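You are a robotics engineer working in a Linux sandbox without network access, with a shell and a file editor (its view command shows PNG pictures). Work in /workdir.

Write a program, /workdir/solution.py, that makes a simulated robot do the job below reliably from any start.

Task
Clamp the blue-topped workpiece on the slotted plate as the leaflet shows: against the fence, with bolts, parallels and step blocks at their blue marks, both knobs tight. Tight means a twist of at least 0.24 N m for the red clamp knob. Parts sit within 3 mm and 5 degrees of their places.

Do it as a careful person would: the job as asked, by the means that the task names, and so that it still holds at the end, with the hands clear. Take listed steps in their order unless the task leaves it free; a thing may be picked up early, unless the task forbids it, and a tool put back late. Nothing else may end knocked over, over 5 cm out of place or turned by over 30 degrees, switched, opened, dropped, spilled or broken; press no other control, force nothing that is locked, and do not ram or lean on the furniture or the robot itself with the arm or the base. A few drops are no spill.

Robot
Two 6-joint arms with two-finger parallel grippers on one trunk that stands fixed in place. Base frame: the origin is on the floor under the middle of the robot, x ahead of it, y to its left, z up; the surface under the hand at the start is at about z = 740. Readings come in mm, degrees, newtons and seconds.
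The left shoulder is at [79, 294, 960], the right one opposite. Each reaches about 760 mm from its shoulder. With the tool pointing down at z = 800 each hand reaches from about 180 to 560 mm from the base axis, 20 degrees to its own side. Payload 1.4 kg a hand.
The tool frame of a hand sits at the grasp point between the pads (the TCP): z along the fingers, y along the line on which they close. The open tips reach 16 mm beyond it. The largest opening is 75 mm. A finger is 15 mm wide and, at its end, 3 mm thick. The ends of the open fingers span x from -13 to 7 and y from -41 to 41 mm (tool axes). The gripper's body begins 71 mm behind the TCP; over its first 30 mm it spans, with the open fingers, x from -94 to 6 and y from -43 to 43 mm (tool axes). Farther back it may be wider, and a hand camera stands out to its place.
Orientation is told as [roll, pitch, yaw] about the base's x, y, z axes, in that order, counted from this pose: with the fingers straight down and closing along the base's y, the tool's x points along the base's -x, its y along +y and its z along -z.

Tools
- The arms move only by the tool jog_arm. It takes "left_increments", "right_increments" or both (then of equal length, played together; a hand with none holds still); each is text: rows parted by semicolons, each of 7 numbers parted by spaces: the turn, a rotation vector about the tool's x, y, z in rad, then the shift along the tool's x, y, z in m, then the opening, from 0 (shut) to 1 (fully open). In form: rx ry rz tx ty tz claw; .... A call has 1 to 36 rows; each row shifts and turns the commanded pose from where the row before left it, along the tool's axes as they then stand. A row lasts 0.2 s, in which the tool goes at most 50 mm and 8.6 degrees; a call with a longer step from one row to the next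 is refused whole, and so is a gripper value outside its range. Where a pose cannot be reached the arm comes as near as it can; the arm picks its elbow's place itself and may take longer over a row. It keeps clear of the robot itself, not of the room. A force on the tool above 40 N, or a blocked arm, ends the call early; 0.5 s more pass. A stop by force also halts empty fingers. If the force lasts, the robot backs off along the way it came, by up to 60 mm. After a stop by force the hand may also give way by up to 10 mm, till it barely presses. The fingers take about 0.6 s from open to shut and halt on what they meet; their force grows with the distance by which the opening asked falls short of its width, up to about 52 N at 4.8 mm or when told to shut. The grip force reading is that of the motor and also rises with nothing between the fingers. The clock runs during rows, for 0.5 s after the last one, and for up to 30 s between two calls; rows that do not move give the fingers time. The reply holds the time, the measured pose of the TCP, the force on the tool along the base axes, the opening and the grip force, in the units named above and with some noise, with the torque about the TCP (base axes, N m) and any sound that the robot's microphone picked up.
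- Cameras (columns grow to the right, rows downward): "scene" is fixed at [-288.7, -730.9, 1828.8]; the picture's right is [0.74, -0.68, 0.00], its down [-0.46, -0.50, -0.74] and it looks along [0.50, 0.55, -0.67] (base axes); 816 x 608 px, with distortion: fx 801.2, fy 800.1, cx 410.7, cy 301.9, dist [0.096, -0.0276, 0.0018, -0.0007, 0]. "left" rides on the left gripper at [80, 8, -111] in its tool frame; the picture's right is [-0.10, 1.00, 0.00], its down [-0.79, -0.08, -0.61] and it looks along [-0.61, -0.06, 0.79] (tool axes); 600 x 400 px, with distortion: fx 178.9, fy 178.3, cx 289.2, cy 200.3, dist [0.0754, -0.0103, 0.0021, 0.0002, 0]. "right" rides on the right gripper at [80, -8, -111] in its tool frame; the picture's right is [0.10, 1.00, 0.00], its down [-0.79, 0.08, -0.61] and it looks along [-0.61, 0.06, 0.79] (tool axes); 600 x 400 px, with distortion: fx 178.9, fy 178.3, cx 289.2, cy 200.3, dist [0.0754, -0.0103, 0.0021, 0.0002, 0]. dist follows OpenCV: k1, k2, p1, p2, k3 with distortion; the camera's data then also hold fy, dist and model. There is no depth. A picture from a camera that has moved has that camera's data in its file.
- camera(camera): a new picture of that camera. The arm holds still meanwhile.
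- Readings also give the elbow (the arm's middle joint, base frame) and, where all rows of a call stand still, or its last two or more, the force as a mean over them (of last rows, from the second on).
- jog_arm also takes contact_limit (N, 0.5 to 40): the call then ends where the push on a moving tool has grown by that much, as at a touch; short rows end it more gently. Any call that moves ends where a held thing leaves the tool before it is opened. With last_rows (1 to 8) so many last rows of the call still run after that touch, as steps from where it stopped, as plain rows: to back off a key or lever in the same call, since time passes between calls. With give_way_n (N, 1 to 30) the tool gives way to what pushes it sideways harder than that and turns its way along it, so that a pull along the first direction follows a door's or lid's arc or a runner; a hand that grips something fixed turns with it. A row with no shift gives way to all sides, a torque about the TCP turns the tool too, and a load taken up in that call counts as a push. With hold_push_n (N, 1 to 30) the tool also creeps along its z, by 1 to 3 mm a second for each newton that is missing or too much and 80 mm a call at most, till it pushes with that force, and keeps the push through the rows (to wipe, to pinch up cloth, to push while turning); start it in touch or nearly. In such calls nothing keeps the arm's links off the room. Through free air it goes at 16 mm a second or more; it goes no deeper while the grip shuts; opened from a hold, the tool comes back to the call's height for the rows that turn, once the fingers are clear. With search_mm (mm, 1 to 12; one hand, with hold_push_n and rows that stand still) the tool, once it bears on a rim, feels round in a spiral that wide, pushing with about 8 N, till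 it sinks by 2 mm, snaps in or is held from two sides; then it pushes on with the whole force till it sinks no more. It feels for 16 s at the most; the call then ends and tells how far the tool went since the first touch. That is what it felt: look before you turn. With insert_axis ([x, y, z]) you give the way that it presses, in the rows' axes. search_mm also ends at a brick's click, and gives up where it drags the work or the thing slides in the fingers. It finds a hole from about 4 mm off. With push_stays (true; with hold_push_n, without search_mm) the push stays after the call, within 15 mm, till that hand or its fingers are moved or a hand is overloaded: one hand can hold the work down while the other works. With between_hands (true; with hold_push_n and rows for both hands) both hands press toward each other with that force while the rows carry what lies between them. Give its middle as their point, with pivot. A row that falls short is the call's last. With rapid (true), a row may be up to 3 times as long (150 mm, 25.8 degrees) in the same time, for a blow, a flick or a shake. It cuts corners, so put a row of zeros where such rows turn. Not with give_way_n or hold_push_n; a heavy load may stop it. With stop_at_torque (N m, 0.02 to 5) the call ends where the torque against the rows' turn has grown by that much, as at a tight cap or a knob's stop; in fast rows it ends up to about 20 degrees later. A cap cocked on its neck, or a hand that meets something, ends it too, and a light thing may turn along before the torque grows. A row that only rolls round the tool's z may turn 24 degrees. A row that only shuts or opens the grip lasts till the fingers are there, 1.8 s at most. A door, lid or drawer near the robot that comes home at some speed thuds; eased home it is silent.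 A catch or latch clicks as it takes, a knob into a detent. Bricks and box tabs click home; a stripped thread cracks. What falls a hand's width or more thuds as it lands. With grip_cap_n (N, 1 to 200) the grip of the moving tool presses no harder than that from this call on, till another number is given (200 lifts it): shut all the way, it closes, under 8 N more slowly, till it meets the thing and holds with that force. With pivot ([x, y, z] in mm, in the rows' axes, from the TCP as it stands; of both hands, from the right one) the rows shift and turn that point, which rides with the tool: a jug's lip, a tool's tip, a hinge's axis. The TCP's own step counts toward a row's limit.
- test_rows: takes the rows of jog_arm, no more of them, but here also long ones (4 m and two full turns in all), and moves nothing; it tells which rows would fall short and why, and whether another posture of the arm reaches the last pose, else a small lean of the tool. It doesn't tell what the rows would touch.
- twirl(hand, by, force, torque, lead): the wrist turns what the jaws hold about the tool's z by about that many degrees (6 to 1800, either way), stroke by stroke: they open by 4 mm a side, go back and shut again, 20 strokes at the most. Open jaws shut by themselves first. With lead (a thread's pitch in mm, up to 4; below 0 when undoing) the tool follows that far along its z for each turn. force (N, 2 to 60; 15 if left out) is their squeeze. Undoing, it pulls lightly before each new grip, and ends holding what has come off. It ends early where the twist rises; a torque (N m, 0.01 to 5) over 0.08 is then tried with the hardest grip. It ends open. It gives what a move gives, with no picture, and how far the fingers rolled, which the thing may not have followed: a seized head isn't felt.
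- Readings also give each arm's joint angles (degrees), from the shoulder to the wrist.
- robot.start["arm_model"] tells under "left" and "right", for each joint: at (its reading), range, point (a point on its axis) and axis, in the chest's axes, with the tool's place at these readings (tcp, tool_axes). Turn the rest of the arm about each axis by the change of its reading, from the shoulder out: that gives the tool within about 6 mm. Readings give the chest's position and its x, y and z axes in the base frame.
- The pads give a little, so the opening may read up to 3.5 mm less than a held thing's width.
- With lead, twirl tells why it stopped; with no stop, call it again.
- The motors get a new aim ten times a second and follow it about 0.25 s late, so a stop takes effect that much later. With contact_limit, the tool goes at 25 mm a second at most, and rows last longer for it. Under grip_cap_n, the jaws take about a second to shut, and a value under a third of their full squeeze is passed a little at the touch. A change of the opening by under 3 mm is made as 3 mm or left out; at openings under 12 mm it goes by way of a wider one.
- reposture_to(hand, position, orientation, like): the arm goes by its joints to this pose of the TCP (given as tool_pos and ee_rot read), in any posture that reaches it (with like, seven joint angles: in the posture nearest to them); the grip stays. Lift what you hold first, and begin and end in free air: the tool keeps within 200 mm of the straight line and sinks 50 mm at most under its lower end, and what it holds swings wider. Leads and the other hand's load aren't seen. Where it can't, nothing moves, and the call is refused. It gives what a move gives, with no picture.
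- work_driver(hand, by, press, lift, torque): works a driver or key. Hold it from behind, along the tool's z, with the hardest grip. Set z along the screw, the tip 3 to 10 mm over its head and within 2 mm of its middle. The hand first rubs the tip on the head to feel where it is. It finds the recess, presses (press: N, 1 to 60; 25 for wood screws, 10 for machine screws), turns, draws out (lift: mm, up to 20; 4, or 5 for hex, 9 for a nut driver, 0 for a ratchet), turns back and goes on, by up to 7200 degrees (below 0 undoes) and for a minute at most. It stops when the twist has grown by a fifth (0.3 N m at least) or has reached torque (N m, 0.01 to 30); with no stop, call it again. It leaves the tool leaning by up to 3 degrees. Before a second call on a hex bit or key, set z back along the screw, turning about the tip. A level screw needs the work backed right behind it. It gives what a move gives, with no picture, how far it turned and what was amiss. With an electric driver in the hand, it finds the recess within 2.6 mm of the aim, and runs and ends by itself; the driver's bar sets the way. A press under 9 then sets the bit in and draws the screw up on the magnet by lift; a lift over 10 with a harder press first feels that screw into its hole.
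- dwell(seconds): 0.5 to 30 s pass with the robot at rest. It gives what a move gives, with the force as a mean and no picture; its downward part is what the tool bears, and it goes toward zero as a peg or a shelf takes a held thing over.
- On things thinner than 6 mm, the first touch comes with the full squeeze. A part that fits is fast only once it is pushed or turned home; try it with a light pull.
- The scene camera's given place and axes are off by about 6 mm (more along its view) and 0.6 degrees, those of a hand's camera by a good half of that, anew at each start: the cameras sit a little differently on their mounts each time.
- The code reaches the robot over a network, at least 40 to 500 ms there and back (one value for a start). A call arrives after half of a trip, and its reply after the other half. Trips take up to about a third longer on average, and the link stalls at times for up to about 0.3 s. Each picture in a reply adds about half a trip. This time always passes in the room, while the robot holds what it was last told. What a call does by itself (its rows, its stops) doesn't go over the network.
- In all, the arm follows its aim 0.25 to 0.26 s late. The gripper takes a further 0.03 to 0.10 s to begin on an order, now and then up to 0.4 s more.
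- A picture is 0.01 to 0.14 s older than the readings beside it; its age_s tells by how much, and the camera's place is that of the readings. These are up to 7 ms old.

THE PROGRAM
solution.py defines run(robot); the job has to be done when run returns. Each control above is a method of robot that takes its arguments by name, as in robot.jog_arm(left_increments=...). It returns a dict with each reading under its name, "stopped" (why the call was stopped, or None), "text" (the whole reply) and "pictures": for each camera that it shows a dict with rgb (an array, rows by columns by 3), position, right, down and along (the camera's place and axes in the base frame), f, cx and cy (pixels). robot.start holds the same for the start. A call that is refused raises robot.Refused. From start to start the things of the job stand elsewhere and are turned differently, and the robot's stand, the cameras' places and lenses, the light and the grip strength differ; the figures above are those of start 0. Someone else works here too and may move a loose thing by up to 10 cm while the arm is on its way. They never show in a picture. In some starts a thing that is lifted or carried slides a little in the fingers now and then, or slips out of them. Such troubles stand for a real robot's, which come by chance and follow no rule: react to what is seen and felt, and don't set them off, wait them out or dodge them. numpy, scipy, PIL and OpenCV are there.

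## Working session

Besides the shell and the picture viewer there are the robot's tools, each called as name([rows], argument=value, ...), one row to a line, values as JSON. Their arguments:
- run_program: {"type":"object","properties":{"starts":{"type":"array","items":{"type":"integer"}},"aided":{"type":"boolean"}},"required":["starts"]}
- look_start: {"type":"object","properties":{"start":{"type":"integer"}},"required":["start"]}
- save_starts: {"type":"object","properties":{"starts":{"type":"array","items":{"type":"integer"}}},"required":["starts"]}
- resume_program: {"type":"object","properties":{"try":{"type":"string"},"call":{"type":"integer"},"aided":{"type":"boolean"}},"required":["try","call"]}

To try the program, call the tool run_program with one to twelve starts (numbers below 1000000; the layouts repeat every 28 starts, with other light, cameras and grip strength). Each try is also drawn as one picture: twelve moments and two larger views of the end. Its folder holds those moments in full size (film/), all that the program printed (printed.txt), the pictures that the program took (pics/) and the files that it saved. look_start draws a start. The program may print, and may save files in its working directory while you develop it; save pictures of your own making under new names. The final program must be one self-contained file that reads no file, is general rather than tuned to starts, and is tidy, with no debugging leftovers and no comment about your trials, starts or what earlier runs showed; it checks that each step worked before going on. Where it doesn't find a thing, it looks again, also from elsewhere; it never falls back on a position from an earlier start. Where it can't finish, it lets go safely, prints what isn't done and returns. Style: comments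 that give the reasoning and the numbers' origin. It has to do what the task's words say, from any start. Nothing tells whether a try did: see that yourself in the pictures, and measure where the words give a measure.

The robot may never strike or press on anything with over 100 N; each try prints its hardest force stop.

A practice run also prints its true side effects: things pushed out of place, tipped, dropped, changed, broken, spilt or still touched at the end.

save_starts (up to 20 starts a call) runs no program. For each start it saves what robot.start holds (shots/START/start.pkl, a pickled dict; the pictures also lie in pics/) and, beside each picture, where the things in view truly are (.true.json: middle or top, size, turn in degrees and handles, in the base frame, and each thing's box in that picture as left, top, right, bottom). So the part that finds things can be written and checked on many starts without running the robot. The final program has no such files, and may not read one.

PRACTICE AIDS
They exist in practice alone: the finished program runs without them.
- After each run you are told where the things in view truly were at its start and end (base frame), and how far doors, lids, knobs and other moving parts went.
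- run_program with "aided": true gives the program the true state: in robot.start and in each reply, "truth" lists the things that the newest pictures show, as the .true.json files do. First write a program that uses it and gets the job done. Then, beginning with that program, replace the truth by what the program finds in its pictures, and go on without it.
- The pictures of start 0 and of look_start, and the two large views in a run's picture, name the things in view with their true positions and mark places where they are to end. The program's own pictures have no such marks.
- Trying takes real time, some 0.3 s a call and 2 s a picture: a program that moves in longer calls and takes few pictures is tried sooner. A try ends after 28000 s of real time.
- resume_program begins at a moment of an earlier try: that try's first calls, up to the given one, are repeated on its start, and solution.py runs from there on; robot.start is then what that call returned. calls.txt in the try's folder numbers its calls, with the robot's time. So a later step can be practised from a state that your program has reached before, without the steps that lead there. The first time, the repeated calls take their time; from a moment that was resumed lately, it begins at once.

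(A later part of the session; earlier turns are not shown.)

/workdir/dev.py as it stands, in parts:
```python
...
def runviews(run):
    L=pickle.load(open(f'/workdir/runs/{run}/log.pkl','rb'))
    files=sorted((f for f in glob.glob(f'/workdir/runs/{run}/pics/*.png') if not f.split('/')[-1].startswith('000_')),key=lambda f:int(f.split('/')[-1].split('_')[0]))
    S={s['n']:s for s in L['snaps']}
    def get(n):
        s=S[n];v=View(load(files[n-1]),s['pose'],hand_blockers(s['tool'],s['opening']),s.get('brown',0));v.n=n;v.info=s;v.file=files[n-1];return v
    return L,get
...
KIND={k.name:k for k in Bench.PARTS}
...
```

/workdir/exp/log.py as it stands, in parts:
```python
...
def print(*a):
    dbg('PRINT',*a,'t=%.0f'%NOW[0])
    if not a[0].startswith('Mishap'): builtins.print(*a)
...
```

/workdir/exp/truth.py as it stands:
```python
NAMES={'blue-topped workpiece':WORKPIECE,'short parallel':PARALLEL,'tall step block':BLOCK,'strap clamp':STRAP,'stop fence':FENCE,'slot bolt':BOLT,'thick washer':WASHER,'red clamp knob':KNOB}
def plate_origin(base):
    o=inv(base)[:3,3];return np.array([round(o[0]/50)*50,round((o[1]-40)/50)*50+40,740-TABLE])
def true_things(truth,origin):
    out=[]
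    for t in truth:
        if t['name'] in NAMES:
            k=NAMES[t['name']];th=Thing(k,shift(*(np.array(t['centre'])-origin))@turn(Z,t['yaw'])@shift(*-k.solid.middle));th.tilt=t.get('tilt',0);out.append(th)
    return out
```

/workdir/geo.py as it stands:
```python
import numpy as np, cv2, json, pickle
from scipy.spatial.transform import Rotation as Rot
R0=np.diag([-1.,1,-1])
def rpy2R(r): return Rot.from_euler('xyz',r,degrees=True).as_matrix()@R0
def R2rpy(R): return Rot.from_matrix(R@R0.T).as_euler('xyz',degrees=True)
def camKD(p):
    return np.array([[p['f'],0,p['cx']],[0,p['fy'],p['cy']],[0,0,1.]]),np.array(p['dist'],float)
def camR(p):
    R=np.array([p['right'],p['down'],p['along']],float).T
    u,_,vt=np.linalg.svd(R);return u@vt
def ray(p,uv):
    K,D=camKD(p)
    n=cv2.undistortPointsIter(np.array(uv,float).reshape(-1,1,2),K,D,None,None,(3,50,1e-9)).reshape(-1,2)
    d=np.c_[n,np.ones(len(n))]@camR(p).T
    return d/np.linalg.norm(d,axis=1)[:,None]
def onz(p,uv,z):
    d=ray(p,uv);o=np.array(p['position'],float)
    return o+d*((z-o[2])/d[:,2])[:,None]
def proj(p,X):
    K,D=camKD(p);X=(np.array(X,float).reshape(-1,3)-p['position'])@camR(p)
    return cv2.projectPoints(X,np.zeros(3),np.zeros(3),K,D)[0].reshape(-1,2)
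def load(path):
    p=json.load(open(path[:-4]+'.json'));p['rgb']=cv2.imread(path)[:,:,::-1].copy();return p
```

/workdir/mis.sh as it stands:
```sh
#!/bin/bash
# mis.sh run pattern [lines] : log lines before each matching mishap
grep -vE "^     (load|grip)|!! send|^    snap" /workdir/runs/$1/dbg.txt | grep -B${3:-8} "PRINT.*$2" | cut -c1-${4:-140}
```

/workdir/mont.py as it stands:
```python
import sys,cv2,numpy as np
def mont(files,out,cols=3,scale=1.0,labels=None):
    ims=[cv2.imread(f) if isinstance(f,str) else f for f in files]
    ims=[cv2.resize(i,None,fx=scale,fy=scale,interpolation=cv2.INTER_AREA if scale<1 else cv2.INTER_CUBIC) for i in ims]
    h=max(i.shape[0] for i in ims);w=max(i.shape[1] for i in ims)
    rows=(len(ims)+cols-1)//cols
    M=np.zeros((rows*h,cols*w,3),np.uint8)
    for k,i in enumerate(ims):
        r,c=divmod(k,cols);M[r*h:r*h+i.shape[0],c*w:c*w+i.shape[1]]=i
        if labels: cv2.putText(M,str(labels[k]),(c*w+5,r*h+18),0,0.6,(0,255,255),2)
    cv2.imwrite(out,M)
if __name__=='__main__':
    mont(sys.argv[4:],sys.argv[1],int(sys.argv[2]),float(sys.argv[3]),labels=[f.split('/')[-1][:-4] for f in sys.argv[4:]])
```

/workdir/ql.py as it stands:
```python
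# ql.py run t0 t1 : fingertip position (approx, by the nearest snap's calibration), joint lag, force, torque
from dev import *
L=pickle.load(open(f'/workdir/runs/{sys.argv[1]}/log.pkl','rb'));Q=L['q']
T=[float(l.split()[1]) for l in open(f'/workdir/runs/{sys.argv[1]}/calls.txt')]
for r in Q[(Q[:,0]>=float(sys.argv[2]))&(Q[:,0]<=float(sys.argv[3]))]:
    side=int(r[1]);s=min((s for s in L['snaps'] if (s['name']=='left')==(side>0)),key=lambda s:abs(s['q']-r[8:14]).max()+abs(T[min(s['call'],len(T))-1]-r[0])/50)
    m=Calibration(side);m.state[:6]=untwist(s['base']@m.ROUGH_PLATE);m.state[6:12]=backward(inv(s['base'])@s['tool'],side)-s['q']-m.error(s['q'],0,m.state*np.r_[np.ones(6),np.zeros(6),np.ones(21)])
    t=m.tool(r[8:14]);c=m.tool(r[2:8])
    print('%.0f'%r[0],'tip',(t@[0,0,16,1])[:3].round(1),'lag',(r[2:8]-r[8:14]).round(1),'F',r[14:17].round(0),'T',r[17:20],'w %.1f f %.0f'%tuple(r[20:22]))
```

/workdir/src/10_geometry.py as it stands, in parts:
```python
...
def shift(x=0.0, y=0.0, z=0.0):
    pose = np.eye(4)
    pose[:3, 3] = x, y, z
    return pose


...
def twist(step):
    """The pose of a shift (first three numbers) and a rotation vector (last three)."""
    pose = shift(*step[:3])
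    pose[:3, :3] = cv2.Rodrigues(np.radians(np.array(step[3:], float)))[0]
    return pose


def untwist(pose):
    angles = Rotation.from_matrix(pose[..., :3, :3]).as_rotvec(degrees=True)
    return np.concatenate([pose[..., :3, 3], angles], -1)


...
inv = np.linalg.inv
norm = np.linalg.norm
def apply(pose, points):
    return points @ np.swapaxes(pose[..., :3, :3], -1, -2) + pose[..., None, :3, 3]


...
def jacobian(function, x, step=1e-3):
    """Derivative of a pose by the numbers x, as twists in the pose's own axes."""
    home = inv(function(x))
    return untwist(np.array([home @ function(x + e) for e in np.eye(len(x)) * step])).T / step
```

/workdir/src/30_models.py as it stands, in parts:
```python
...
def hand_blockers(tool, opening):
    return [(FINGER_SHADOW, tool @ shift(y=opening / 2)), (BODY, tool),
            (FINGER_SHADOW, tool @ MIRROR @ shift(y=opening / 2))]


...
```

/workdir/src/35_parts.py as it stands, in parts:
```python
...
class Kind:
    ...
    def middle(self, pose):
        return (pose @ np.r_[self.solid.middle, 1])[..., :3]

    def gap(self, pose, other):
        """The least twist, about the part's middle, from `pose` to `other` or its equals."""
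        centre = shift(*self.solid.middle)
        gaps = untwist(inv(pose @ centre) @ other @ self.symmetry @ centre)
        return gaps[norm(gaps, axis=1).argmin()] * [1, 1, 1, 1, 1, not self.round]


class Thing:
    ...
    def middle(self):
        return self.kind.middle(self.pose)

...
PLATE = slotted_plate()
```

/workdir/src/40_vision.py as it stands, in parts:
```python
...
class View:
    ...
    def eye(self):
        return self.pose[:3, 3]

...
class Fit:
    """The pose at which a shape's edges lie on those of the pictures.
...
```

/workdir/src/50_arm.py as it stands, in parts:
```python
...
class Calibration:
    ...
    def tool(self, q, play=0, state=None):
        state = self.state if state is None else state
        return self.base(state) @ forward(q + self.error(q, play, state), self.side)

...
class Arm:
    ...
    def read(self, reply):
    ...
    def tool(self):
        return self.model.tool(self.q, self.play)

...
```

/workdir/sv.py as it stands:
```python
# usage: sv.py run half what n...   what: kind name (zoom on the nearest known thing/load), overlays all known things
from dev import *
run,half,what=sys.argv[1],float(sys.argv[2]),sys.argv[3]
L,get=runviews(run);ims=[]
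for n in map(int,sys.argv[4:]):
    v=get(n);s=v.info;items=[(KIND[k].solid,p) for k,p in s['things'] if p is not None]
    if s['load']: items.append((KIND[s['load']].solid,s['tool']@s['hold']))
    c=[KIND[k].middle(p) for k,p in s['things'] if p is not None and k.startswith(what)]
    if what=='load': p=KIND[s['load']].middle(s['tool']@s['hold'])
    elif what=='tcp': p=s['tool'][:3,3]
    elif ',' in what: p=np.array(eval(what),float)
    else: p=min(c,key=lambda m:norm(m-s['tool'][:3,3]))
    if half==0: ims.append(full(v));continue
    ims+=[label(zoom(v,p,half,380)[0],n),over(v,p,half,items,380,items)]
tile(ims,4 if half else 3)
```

```bash
cd /workdir; ./mis.sh 025_start7 "step block" 11 150;  ./mis.sh 025_start3 "strap is" 5 150; ./mis.sh 025_start16 "step block is" 10; ./mis.sh 025_start12 "held thing" 14 150
```

```text
   see_load  (174.2 238.8 9.4 yaw -43.6 tilt 2.7) err [ 0.3 -0.4 -0.2] yaw -1 T2
   see_load  (-7.7 -73.4 63.3 yaw -90.2 tilt 1.6) err [ 0.7  0.1 -0.2] yaw -0 T1
  push short [-0.4 -0.8  0.4] (-3.6 -77.4 6.6 yaw -90.0 tilt 0.6)
   see_load  (-4.2 -77.2 0.3 yaw -90.3 tilt 0.9) err [-0.   0.5 -0.2] yaw -0 T1
     settle 6 [-0.6   0.53 -0.55 -0.49  0.43 -0.16] ()
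   see_load  (0.9 -78.1 0.4 yaw -89.8 tilt 0.8) err [-0.3 -0.3 -0.1] yaw 0 T1
     settle 5 [-0.37 -0.09 -0.21 -0.53  0.18 -0.47] ()
   see_load  (0.1 -77.6 0.1 yaw -89.5 tilt 0.6) err [ 0.   0.1 -0.4] yaw -1
     settle 0 [-0.12 -0.55 -0.11 -0.54  0.18 -0.49] ()
  approach ->0.3 (0.4 -78.2 0.3 yaw -89.5 tilt 0.5) F [-0.7, 1.1, -0.5]
     sight c=0.00 s=0.00 n=0
PRINT Mishap: a step block is not where it was expected. t=638
--
STEP step block 1
   sightings step block [120, 121] 0.85+0.52 [178. 306.  -8.] | 0.64+0.22 [188. 307. -23.] | 0.37+0.25 [191. 321.  -5.] | 0.33+0.13 [170. 307. -24.]
   sightings strap [120, 121] 0.52+0.24 [191. 308. -25.]
  inspect step block (178.3 306.3 -30.5 yaw 5.7 tilt 0.1) err [-0.7  0.3  0. ] yaw -0 cpu 51
 pick step block left cost 3.8 w 27 tilt 23 q [ -2.  71.  39.  69.  69. -87.] hold [   9.   -9.   37. -115. -115.   23.] to (0.0 78.2 0.0 yaw 90.0 til
     sight c=0.80 s=0.65 n=153
   track step block (179.2 304.7 -30.5 yaw 5.9 tilt 0.1) moved [ 0.7 -1.6 -0.1 -0.   0.   0.3] err [ 0.1 -1.3 -0. ] yaw -0
     sight c=0.65 s=0.67 n=141
   track step block (179.7 304.1 -30.5 yaw 5.3 tilt 0.1) moved [ 0.5 -0.6  0.   0.   0.  -0.6] err [ 0.7 -1.8 -0. ] yaw -1
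     settle 1 [ 1.02 -0.99  0.81  0.23  0.15 -0.69] ()
     settle 7 [-2.02 -0.49 -4.77  0.4   0.73  0.05] ()
PRINT Mishap: the fingers did not get down round a step block. t=691
--
     settle 3 [-0.93 -0.2  -0.9  -0.61  0.33  0.02] ()
   see_load  (0.4 78.9 0.7 yaw 90.0 tilt 0.7) err [ 1.3 -0.4 -0.8] yaw -1 T1
     settle 1 [-0.82 -0.03 -0.65 -0.57  0.29 -0.03] ()
   see_load  (0.3 78.7 0.6 yaw 90.0 tilt 0.7) err [ 2.2 -0.5 -0.9] yaw -1 T1
     settle 1 [-0.8  -0.11 -0.55 -0.57  0.28 -0.1 ] ()
   see_load  (0.3 78.7 0.5 yaw 90.1 tilt 0.6) err [ 2.2 -0.5 -1. ] yaw -1 T1
     settle 4 [ 0.47  0.47 -0.08 -0.31 -0.04 -0.48] ()
  approach ->-0.5 (-0.8 77.9 -0.5 yaw 90.5 tilt 0.4) F [-1.3, 1.5, 0.4]
     sight c=0.79 s=0.54 n=131
   track step block (-3.1 78.4 -0.0 yaw 91.3 tilt 0.0) moved [ 0.4  2.3 -0.   0.  -0.   1.3] err [-0.1  0.4  0.5] yaw 0
  review step block (-3.0 78.5 -0.0 yaw 90.9 tilt 0.0) err [-0.   0.5  0.5] yaw -0
PRINT Mishap: a step block is 3.0 mm off its place. t=758
   sightings strap [182, 183] 0.78+0.50 [178. 241. -25.] | 0.31+0.22 [183. 227. -17.] | 0.30+0.09 [169. 270.   7.]
   sightings step block [182, 183] 0.48+0.30 [179. 236. -23.] | 0.49+0.14 [173. 252.  -7.]
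  inspect strap (177.7 240.7 -30.4 yaw -60.1 tilt 0.1) err [-0.3 -0.3 -0.4] yaw -0 cpu 70
 pick strap left cost 3.8 w 24 tilt 15 q [  7.  66.  52.  53.  79. -51.] hold [  -3.    0.   20.   -0. -165.   -0.] to (-125.0 90.0 -30.0 yaw -120.0 t
     sight c=0.00 s=0.00 n=131
PRINT Mishap: a strap is not where it was expected. t=1091
   see_load  (0.4 -100.2 26.0 yaw 1.1 tilt 90.0) err [-0.7  2.3  0. ] yaw 0 T3
     settle 7 [-0.95 -0.3  -2.81  0.14  0.39 -0.04] ()
   see_load  (0.3 -100.5 25.4 yaw -11.4 tilt 90.1) err [-0.8  2.  -0.6] yaw 0 T3
     settle 1 [-0.56 -0.13 -2.78  0.19  0.25 -0.23] ()
   see_load  (-0.3 -100.9 25.4 yaw -43.2 tilt 90.2) err [-0.4  1.6 -0.7] yaw 0 T3
     settle 1 [-1.58 -0.68 -3.67  0.08  0.46 -0.15] ()
  approach ->1.3 (2.4 -99.7 23.8 yaw 3.2 tilt 90.0) F [-2.4, -1.3, -0.7]
     sight c=0.78 s=0.59 n=130
   track step block (1.8 -99.9 22.5 yaw -99.7 tilt 90.0) moved [ 0.   0.6 -0.2 -0.   0.   0. ] err [-0.2  0.6  0.5] yaw 0
  review step block (1.7 -100.1 22.4 yaw -110.5 tilt 90.1) err [-0.1  0.4  0.4] yaw -1
PRINT Mishap: a step block is 2.0 mm off its place. t=860
  approach ->0.0 (-125.1 61.7 -30.0 yaw 90.2 tilt 0.4) F [0.4, 0.8, 1.5]
     sight c=0.93 s=0.67 n=122
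   track fence (-124.2 61.8 -30.0 yaw 90.7 tilt 0.0) moved [ 0.1 -0.9 -0.  -0.   0.   0.7] err [ 0.7 -0.2 -0. ] yaw -0
   sightings fence [80, 81] 0.80+0.44 [-125.   61.  -11.] | 0.35+0.17 [-130.   80.   -1.] | 0.35+0.10 [-114.   51.  -25.]
   sightings bearing cap [80, 81] 0.45+0.18 [-117.   60.  -20.] | 0.20+0.10 [-100.   49.  -23.]
  inspect fence (-124.7 61.4 -30.1 yaw 91.5 tilt 0.1) err [ 0.3 -0.7 -0.1] yaw 1 cpu 45
 pick fence right cost 2.6 w 56 tilt 23 q [ 45.  43.  95.  26. 105.  38.] hold [  16.   -0.   24.  115. -115.  -23.] to (32.0 0.0 -10.0 yaw -90.0 tilt
     sight c=0.90 s=0.63 n=110
   track fence (-124.9 61.6 -30.3 yaw 91.1 tilt 0.2) moved [ 0.3  0.2 -0.3 -0.1 -0.  -0.4] err [ 0.1 -0.4 -0.3] yaw 0
     sight c=0.92 s=0.70 n=112
   track fence (-124.7 61.8 -30.6 yaw 91.2 tilt 0.2) moved [ 0.2 -0.2 -0.2 -0.1  0.   0.2] err [ 0.2 -0.3 -0.6] yaw 0
     settle 0 [-1.03  0.11 -0.69 -0.17  0.22  0.25] ()
     settle 4 [ 0.31 -0.1  -0.01  0.22  0.1   0.03] ()
  !! MISHAP the right arm was stopped (stopped in row 7 (right hand): the held thing left the tool; the commanded pose is now the measured one) [ 45.7
PRINT Mishap: the right arm was stopped (stopped in row 7 (right hand): the held thing left the tool; the commanded pose is now the measured one). t=5
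```

```bash
cd /workdir; export OMP_NUM_THREADS=1; f(){ grep -vE "^     (grip|settle)|!! send" runs/$1/dbg.txt | grep -B$3 "PRINT.*$2" | head -$4 | cut -c1-120; echo; }; f 025_start3 "bolt met" 30 17; f 025_start3 "fence does" 33 18; f 025_start12 "parallel met" 30 17; python ql.py 025_start7 676 692 | cut -c1-140
```

```text
    snap 31 r t=130 plate n=203 s=0.83 [ 0.3 -0.1  0.2 -0.  -0.1  0. ]
     load s=0.37 n=84 [ 0.  -0.8  0.  -2.5  0.7  0.3] d2=154
     load s=0.42 n=81 [-1.8 -0.8  2.4 -2.1  3.5  0.6] d2=147
   see_load SLID (113.2 -237.5 23.3 yaw -86.2 tilt 2.9) err [-1.  -0.3  4.3] yaw 1 T1
    snap 32 r t=133 plate n=931 s=0.75 [-0.2  0.3 -0.7 -0.   0.2  0. ]
     load s=0.21 n=81 [ 0.3 -0.4  0.2 -0.5 -0.6 -0. ] d2=14
     load s=0.38 n=81 [ 1.3 -1.2  0.3  0.3 -3.7 -5.3] d2=157
   see_load SLID (4.0 -120.2 13.8 yaw -85.3 tilt 4.2) err [-2.8 -1.9  2.7] yaw 6 T2
    snap 33 r t=135 plate n=909 s=0.76 [ 0.5 -0.  -0.1 -0.   0.  -0. ]
     load s=0.37 n=82 [-0.   0.3 -0.1 -0.8  0.5  1. ] d2=10
     load s=0.40 n=81 [ 0.2  0.2 -1.8 -0.6  2.1  2.8] d2=56
   see_load  (-0.7 -116.5 10.8 yaw -89.5 tilt 0.3) err [-2.9 -2.4  3.8] yaw 6 T3
  push short [0.4 0.8 0.2] (-0.4 -118.8 -7.7 yaw -90.0 tilt 0.4)
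    snap 34 r t=139 plate n=829 s=0.79 [-0.3  0.8  0.2  0.   0.1  0.1]
     load s=0.30 n=81 [ 0.  -0.1 -0.1 -0.1  0.6  0. ] d2=3
     load s=0.31 n=81 [ 0.1  0.  -0.  -0.4  1.2  2.6] d2=8
   see_load  (0.6 -118.6 -9.8 yaw -90.7 tilt 0.4) err [-3.2 -1.4  3.2] yaw 5 T4

    snap 66 r t=371 plate n=785 s=0.70 [ 3.7  1.4  1.2 -0.  -0.5 -0.1]
     sight c=0.87 s=0.14 n=106
   track fence (129.6 -71.4 -31.1 yaw 152.7 tilt 0.1) moved [ 0.2  1.6 -0.  -0.   0.   0.2] err [-1.5 -1.4 -1.1] yaw -0
    snap 67 r t=372 plate n=768 s=0.72 [ 0.3  0.3  0.6 -0.1  0.1  0.1]
     sight c=0.88 s=0.17 n=106
   track fence (129.6 -71.1 -31.1 yaw 152.8 tilt 0.1) moved [ 0.1 -0.2 -0.  -0.   0.   0.1] err [-1.5 -1.1 -1.1] yaw -0
    snap 68 r t=383 plate n=855 s=0.74 [ 0.6  0.   0.8 -0.1 -0.  -0. ]
     load s=0.21 n=92 [ 0.6 -0.2  0.3 -0.   0.2  0.3] d2=14
     load s=0.28 n=105 [-2.   0.2  4.8 -0.3  2.6  0.8] d2=69
   see_load SLID (128.7 -68.2 16.4 yaw 152.3 tilt 2.6) err [ 1.3  2.4 -4.6] yaw -1 T1
    snap 69 r t=386 plate n=915 s=0.76 [-0.3  0.1 -0.8 -0.   0.1 -0.1]
     load s=0.38 n=103 [ 0.4  0.   0.3  0.1 -0.4 -0. ] d2=7
     load s=0.42 n=98 [ 1.4  0.1 -1.5 -0.2  4.3 -0.9] d2=82
   see_load  (31.5 -1.5 21.3 yaw 89.9 tilt 0.2) err [ 2.5  0.5 -2.7] yaw -1 T2
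    snap 70 r t=389 plate n=858 s=0.74 [ 0.2  0.2  0.1  0.  -0.  -0. ]
     load s=0.41 n=102 [ 0.2  0.   0.3 -0.1 -0.5 -0.1] d2=2
     load s=0.47 n=110 [-0.  -0.1  1.6  0.1 -3.8 -0.6] d2=25
   see_load SLID (36.1 1.5 2.3 yaw 90.6 tilt 4.1) err [ 3.7  0.4 -3.7] yaw -0 T3

   track parallel (120.4 158.0 -29.8 yaw 105.2 tilt 0.1) moved [-0.3  0.3  0.  -0.   0.  -0.2] err [-0.6  0.   0.2] yaw 
    snap 115 l t=710 plate n=186 s=0.82 [ 0.6  0.9 -0.4  0.1  0.   0. ]
     sight c=0.87 s=0.85 n=81
   track parallel (119.8 158.0 -29.7 yaw 105.3 tilt 0.1) moved [ 0.2  0.6  0.1 -0.  -0.   0.1] err [-1.2  0.   0.3] yaw 
    snap 116 l t=723 plate n=170 s=0.89 [ 0.7  0.   0.3 -0.  -0.1  0. ]
     load s=0.46 n=63 [-0.6 -0.  -0.2 -0.1  0.4 -0.1] d2=5
     load s=0.60 n=87 [-0.  -0.1 -3.2 -0.1 -7.3  0.6] d2=20
   see_load  (117.7 161.1 30.9 yaw -75.2 tilt 7.0) err [-1.2 -0.3  6.9] yaw -0 T4
    snap 117 l t=727 plate n=921 s=0.83 [-0.  -0.1  0.1 -0.   0.   0. ]
     load s=0.45 n=60 [ 0.2  0.1  0.1  0.   0.  -0.2] d2=1
     load s=0.55 n=62 [-0.3  0.1  1.3 -0.1  2.5 -0.2] d2=63
   see_load  (-16.5 -19.8 40.2 yaw -90.4 tilt 0.3) err [0.5 0.3 7.2] yaw -0 T11
  push short [-0.5  1.2 -5.7] (-15.2 -21.2 12.7 yaw -89.8 tilt 0.4)
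    snap 118 l t=732 plate n=885 s=0.79 [-0.1 -0.1 -0.3 -0.   0.1 -0. ]
     load s=0.47 n=87 [ 0.  -0.1  0.   0.   0.2  1.3] d2=5
     load s=0.47 n=80 [ 0.5 -0.1 -2.4  0.1 -5.4  2.2] d2=301
   see_load  (-9.7 -25.3 12.5 yaw -90.2 tilt 1.3) err [ 0.2 -0.2  6.5] yaw -0 T9

679 tip [190.6 306.1  27.9] lag [-0.4  0.8 -0.3  0.3 -0.5 -0.5] F [-11.  -1.   0.] T [ 0.02 -0.04  0.06] w 43.8 f 0
680 tip [183.3 305.7  11.9] lag [-0.4 -0.3 -0.6  0.2 -0.4  0. ] F [ 8.  0. -1.] T [ 0.06  0.06 -0.01] w 43.8 f 0
682 tip [187.7 305.9  19.8] lag [-0.3 -0.4 -1.3  0.5 -0.5 -0.5] F [-1. -1. -1.] T [ 0.04 -0.03  0.03] w 43.8 f 0
684 tip [191.2 303.6  -0.7] lag [-0.1  1.2 -0.2 -0.   0.2 -0.5] F [-2.  0.  2.] T [0.02 0.07 0.04] w 43.8 f 0
684 tip [189.2 304.   -9.9] lag [-0.   0.8  0.1  0.1 -0.2 -0.3] F [-10.  -2.   1.] T [0.06 0.02 0.05] w 43.8 f 0
686 tip [186.8 304.2  -6. ] lag [ 0.  -0.3  1.  -0.7 -0.4 -0.3] F [-8.  0.  1.] T [ 0.06 -0.04  0.02] w 43.8 f 0
687 tip [186.7 303.2 -13.6] lag [-0.1  0.8 -0.6  0.1 -0.5 -0.4] F [ 4. -0.  1.] T [0.05 0.07 0.04] w 43.8 f 0
688 tip [186.7 302.1 -13. ] lag [-0.1 -0.5 -0.7  0.1 -0.4  0. ] F [-3. -0. -2.] T [ 0.01 -0.03 -0.02] w 43.8 f 0
689 tip [188.8 303.4  -9.9] lag [ 0.1 -0.2 -1.4  0.8 -0.3  0.1] F [-1.  0. -1.] T [ 0.03 -0.07 -0.01] w 43.8 f 0
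690 tip [187.7 302.8  -6.9] lag [ 0.   0.2 -2.   1.5  0.3  0.1] F [10.  1. -0.] T [-0.02  0.   -0.02] w 43.8 f 0
691 tip [190.5 302.9  -3.1] lag [ 0.1  0.2 -1.1  0.4  0.4  0.1] F [ 2.  0. -1.] T [-0.07  0.02 -0.03] w 43.8 f 0
```

```bash
cd /workdir; export OMP_NUM_THREADS=1; cat t_load.py | head -40; ls -d runs/02*; cat > tmp/sl.py <<'E'
from dev import *
exec(open('exp/truth.py').read())
for run in sorted(glob.glob('runs/02[0-5]*')):
    try: L=pickle.load(open(run+'/log.pkl','rb'))
    except Exception: continue
    prev=None;out=[]
    for s in L['snaps']:
        if s['load'] and s.get('truth'):
            k=KIND[s['load']];T=[t for t in true_things(s['truth'],plate_origin(s['base'])) if t.kind is k]
            if not T: continue
            m=k.middle(s['tool']@s['hold']);t=min(T,key=lambda t:norm(t.middle-m))
            if norm(t.middle-m)>25: continue
            p=apply(inv(s['tool']),t.middle[None])[0]
            if prev is None or prev!=s['n']-1: out.append([s['load'],s['n'],[]])
            out[-1][2].append(p);prev=s['n']
    print(run,len(out),'holds')
    for k,n,P in out:
        P=np.array(P);d=P-P[0]
        if abs(d).max()>1.9: print('   ',k,n,' '.join(str(x.round(1)) for x in d[1:6]))
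E
python - < tmp/sl.py
```

```text
from dev import *
PM=np.array([0,0,8.])
for run in sys.argv[2:]:
    L,get=runviews(run)
    for s in L['snaps']:
        if not s['load'] or not s['load'].startswith(sys.argv[1]): continue
        v=get(s['n']);k=KIND[s['load']]
        w=min((p.width for p in k.pinches),key=lambda w:abs(w-1.4-s['opening']))
        v.blockers=hand_blockers(s['tool'],w+0.4)
        others=[(PLATE,np.eye(4))]+[(KIND[n].solid,p) for n,p in s['things'] if p is not None]
        out=[]
        for sp in ([0.7,0.4,0.5,1,1,1.5],[4,0.5,4,1.5,6,4]):
            pad=shift(*PM);basis=jacobian(lambda x: pad@twist(x*sp)@inv(pad)@s['hold'],np.zeros(6))
            f=Fit([v],k.solid,s['tool']@s['hold'],basis,others)
            out.append('s=%.2f n=%3d e=%3.0f %s'%(f.support,f.count,f.support*f.count,untwist(inv(pad)@inv(s['tool'])@f.pose@inv(s['hold'])@pad).round(1)))
        print(s['n'],k.name[:5],*out)
runs/020_start0
runs/020_start7
runs/021_start0
runs/021_start7
runs/022_start0
runs/022_start7
runs/023_start0
runs/024_start0
runs/025_start12
runs/025_start16
runs/025_start3
runs/025_start7
runs/020_start0 4 holds
runs/020_start7 17 holds
    fence 153 [-0.2 -0.6  3. ] [ 0.1 -0.1  2.5] [0.2 0.  3. ] [0.5 0.  2.1] [-0.3 -0.8  2.3]
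runs/021_start0 1 holds
    bolt 31 [-0.1  0.3  0.6] [-0.6  1.   0.8] [-0.8  1.2  0.4] [-0.8  0.2  0.5] [-0.2  0.5  0.7]
runs/021_start7 1 holds
    bolt 31 [ 0.  -0.   0.6] [-0.4 -0.5  0.5] [-0.1 -0.5  1.1] [-0.7 -0.2  1.1] [-0.7 -0.3  0.3]
runs/022_start0 15 holds
    bolt 45 [-1.2 -0.2 -2. ] [-1.2  0.1 -1.9] [-1.1  0.2 -2.1] [-0.5  0.3 -2.3] [-1.2 -0.  -1.4]
    workpiece 103 [ 0.8  0.8 -0.2] [0.5 0.5 0.3] [ 0.5  0.7 -0.1] [0.7 0.6 0.1] [ 1.4  0.4 -0.9]
runs/022_start7 1 holds
runs/023_start0 2 holds
runs/024_start0 2 holds
runs/025_start12 12 holds
    fence 88 [-2.4 -1.5 -0.7] [-2.4 -1.  -1.1] [-2.4 -0.7 -0.9]
    step block 174 [-0.4  0.1  0.5] [ 0.1 -0.2 -0.2] [-0.1 -0.7 -0.4] [-0.4 -0.7 -0.8] [ 1.2 -2.7 -0.8]
runs/025_start16 10 holds
    step block 131 [-0.7  0.2 -0. ] [-0.7  0.7 -0.8] [-0.1 -0.1 -1.8] [-0.4 -0.  -2. ] [ 3.3  0.8 -2. ]
runs/025_start3 17 holds
    fence 68 [-0.1 -0.5  1.8] [-0.  -0.4  1.8] [-0.6 -0.1  2.1] [-0.4 -0.1  2.7] [-0.4  0.1  2.4]
runs/025_start7 15 holds
    strap 157 [0.2 0.2 4.3] [0.5 0.2 3.6] [-0.1  0.1  3.8]
```

```bash
cd /workdir; export OMP_NUM_THREADS=1; cat > t_slide.py <<'E'
from dev import *
exec(open('exp/truth.py').read())
PM=np.array([0,0,8.]);pad=shift(*PM)
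def episodes(runs):
  for run in runs:
    L,get=runviews(run);prev=None;E=[]
    for s in L['snaps']:
        if s['load'] and s.get('truth'):
            if prev!=s['n']-1: E.append([])
            E[-1].append(s);prev=s['n']
    for e in E:
        k=KIND[e[0]['load']];V=[]
        for s in e[:5]:
            v=get(s['n']);w=min((p.width for p in k.pinches),key=lambda w:abs(w-1.4-s['opening']))
            v.blockers=hand_blockers(s['tool'],w+0.4)
            v.others=[(PLATE,np.eye(4))]+[(KIND[n].solid,p) for n,p in s['things'] if p is not None]
            T=[t for t in true_things(s['truth'],plate_origin(s['base'])) if t.kind is k]
            m=k.middle(s['tool']@s['hold']);v.true=min(T,key=lambda t:norm(t.middle-m)) if T else None
            if v.true is not None and norm(v.true.middle-m)<25: V.append(v)
        if V: yield run,k,e[0]['hold'],V
def fit(v,k,hold,M):
    basis=jacobian(lambda x: pad@twist(M@x)@inv(pad)@hold,np.zeros(M.shape[1]))
    return Fit([v],k.solid,v.info['tool']@hold,basis,v.others)
TIGHT=np.diag([0.7,0.4,0.5,1,1,1.5])
def old(v,k,hold,fresh):
    f=fit(v,k,hold,TIGHT);l=fit(v,k,hold,np.diag([2,.5,4,1.5,6,4.]))
    if l.support*l.count>1.12*f.support*f.count+4: f=l
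    return f
def mk(down,rot,ratio,add,tight=TIGHT):
  def new(v,k,hold,fresh):
    g=-v.info['tool'][Z,:3]*[1,0,1]
    f=fit(v,k,hold,tight);l=fit(v,k,hold,np.c_[tight,np.r_[down*g,0,0,0],[0,0,0,0,rot,0]])
    if l.support*l.count>ratio*f.support*f.count+add: f=l
    return f
  return new
def none(v,k,hold,fresh): return fit(v,k,hold,TIGHT)
def evaluate(E,name,alg,show=2.2):
    errs=[];tl=[];bad=[]
    for run,k,hold,V in E:
        for i,v in enumerate(V):
            f=alg(v,k,hold,i==0);tool=v.info['tool'];gap=untwist(inv(tool@hold)@f.pose)
            if i==0 or gap@f.information@gap>25: hold=inv(tool)@f.pose
            e=k.middle(tool@hold)-v.true.middle
            up=(tool@hold@k.symmetry)[:,2,2];t=abs(np.degrees(np.arccos(up.clip(-1,1)))-v.true.tilt).min()
        errs.append(e);tl.append(t)
        if abs(e).max()>show or t>3: bad.append('%s:%d %s %s T%.0f'%(run[1:3]+run[9:],V[0].n,k.name[:5],e.round(1),t))
    errs=np.array(errs);print(name,len(errs),'rms',np.sqrt((errs**2).mean(0)).round(2),'tilt %.2f'%np.sqrt(np.mean(np.square(tl))),' | '.join(bad),flush=True)
if __name__=='__main__':
    E=list(episodes(sys.argv[1:]))
    evaluate(E,'old',old);evaluate(E,'tight',none)
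    for a in((3,3,1.12,4),(3,1.5,1.12,4),(3,3,1.25,4),(3,2,1.0,0)): evaluate(E,str(a),mk(*a))
    evaluate(E,'tt',mk(3,2,1.12,4,np.diag([.5,.3,.3,.6,.7,1.])))
E
time python t_slide.py 020_start7 022_start0 025_start12 025_start16 025_start3 025_start7
```

```text
old 86 rms [0.96 0.74 1.21] tilt 1.29 207:153 fence [ 2.3 -0.2 -2.3] T1 | 2512:116 paral [ 0.7 -0.2  6.9] T7 | 2516:113 step  [-0.7  2.3  0. ] T3 | 253:31 bolt [-2.8 -2.1  3.8] T2 | 253:68 fence [ 3.2  0.  -3. ] T1 | 257:66 fence [ 2.5  0.4 -2.2] T1 | 257:128 step  [ 2.2 -0.5 -0.9] T0
tight 86 rms [0.85 0.75 1.04] tilt 1.07 2516:113 step  [-0.7  2.3  0. ] T3 | 253:31 bolt [-1.  -1.   4.4] T1 | 257:66 fence [ 2.5  0.4 -2.2] T1 | 257:128 step  [ 2.2 -0.5 -0.9] T0 | 257:157 strap [-1.5  0.6  3.9] T3
(3, 3, 1.12, 4) 86 rms [0.81 0.73 0.92] tilt 1.13 2516:113 step  [-0.7  2.3  0. ] T3 | 253:31 bolt [-1.  -1.   4.4] T1 | 253:68 fence [-0.2 -0.3  0.3] T4 | 257:66 fence [ 2.5  0.4 -2.2] T1 | 257:128 step  [ 2.2 -0.5 -0.9] T0
(3, 1.5, 1.12, 4) 86 rms [0.84 0.73 0.93] tilt 1.06 2516:113 step  [-0.7  2.3  0. ] T3 | 253:31 bolt [-1.  -1.   4.4] T1 | 257:66 fence [ 2.5  0.4 -2.2] T1 | 257:128 step  [ 2.2 -0.5 -0.9] T0
(3, 3, 1.25, 4) 86 rms [0.83 0.73 1.01] tilt 1.16 2516:113 step  [-0.7  2.3  0. ] T3 | 253:31 bolt [-1.  -1.   4.4] T1 | 253:68 fence [-0.2 -0.3  0.3] T4 | 257:66 fence [ 2.5  0.4 -2.2] T1 | 257:128 step  [ 2.2 -0.5 -0.9] T0 | 257:157 strap [-1.5  0.6  3.9] T3
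(3, 2, 1.0, 0) 86 rms [0.83 0.77 0.97] tilt 1.07 220:66 fence [ 0.1 -1.3  2.4] T1 | 220:148 step  [ 0.7 -1.9 -2.4] T2 | 2512:75 fence [ 3.2  0.4 -0.3] T1 | 2512:116 paral [ 0.6 -0.5  2.3] T4 | 253:31 bolt [-1.7 -1.3  2.5] T0
tt 86 rms [0.79 0.67 0.97] tilt 1.03 2512:116 paral [ 0.6 -0.   1.1] T3 | 2516:55 fence [-2.3  0.6  3.2] T0 | 2516:113 step  [-0.6  2.8 -0.4] T3 | 253:31 bolt [-0.9  0.2  4.4] T0 | 253:68 fence [-0.3 -0.3  0.6] T5 | 253:149 step  [0.  2.2 1.4] T0 | 257:128 step  [ 2.3 -0.5 -1. ] T0
real	1m4.953s
user	1m1.807s
sys	0m2.756s
```

```bash
cd /workdir; export OMP_NUM_THREADS=1; grep -vE "^     (grip|settle)|!! send" runs/025_start3/dbg.txt | grep -B9 "snap 31 " | cut -c1-140; grep -vE "^     (grip|settle)|!! send" runs/025_start7/dbg.txt | grep -B9 -A4 "snap 66 " | cut -c1-140; python sv.py 025_start3 55 load 31; cp tmp/t.png tmp/a.png;  python sv.py 025_start7 45 load 66; cp tmp/t.png tmp/b.png; python sv.py 025_start3 45 fence 66 67; python - <<'E'
import cv2,numpy as np
a,b,c=[cv2.imread('tmp/%s.png'%n) for n in 'abt']
cv2.imwrite('tmp/t.png',np.vstack([np.hstack([a[:,:760],b[:,:760]]),c]))
E
```

```text
   sightings step block [27, 28] 
  inspect bolt (118.3 -236.1 -19.1 yaw 93.8 tilt 0.1) err [1.3 2.  2.9] yaw -0 cpu 26
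 pick bolt right cost 1.3 w 8 tilt 8 q [ 6. 52. 74. 43. 89.  5.] hold [   7.   -0.   32.  123. -123.   -8.] to (0.0 43.0 -13.5 yaw -90.0 til
    snap 29 r t=117 plate n=287 s=0.82 [ 1.  -0.5 -0.5 -0.  -0.1 -0. ]
     sight c=0.80 s=0.49 n=103
   track bolt (114.9 -237.2 -19.1 yaw 93.8 tilt 0.1) moved [-0.9  3.5 -0.1 -0.  -0.1  0. ] err [-2.2  0.8  2.9] yaw -0
    snap 30 r t=119 plate n=256 s=0.82 [ 0.3  0.3  0.8  0.1 -0.1  0. ]
     sight c=0.77 s=0.45 n=103
   track bolt (114.9 -237.5 -19.1 yaw 93.9 tilt 0.1) moved [-0.3 -0.  -0.  -0.  -0.   0.1] err [-2.1  0.5  2.9] yaw -0
    snap 31 r t=130 plate n=203 s=0.83 [ 0.3 -0.1  0.2 -0.  -0.1  0. ]
   sightings bearing cap [62, 63] 0.28+0.18 [  56. -236.  -16.] | 0.27+0.17 [  76. -223.  -16.]
  inspect fence (56.1 -235.2 -23.8 yaw 91.9 tilt 0.1) err [ 1.1 -2.2 -1.8] yaw -0 cpu 32
 pick fence right cost 1.7 w 56 tilt 8 q [ 7. 44. 92. 38. 89.  6.] hold [   7.   -0.   29.  123. -123.   -8.] to (32.0 0.0 -10.0 yaw -90.0 t
    snap 64 r t=325 plate n=404 s=0.90 [ 0.4 -1.  -0.7 -0.1  0.  -0.1]
     sight c=0.91 s=0.70 n=98
   track fence (56.0 -232.9 -23.9 yaw 91.8 tilt 0.2) moved [ 2.3  0.  -0.1 -0.1  0.  -0.1] err [ 1.   0.2 -1.9] yaw -0
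    snap 65 r t=327 plate n=344 s=0.91 [-0.3  0.  -0.   0.   0.   0. ]
     sight c=0.90 s=0.68 n=98
   track fence (56.2 -232.8 -23.9 yaw 91.7 tilt 0.3) moved [ 0.1 -0.1 -0.1 -0.1  0.  -0.1] err [ 1.1  0.3 -2. ] yaw -0
    snap 66 r t=334 plate n=407 s=0.90 [-0.5  0.8  1.   0.1 -0.   0.2]
     load s=0.67 n=107 [-0.5 -0.1 -0.6 -0.3 -0.5 -0.3] d2=92
     load s=0.78 n=106 [ 0.4  0.  -2.  -0.4 -1.5 -0.3] d2=105
   see_load SLID (54.1 -231.2 19.0 yaw -88.0 tilt 0.1) err [ 2.1 -0.2 -2. ] yaw -0 T1
    snap 67 r t=337 plate n=794 s=0.81 [ 0.1  0.3  0.5  0.1  0.  -0. ]
```

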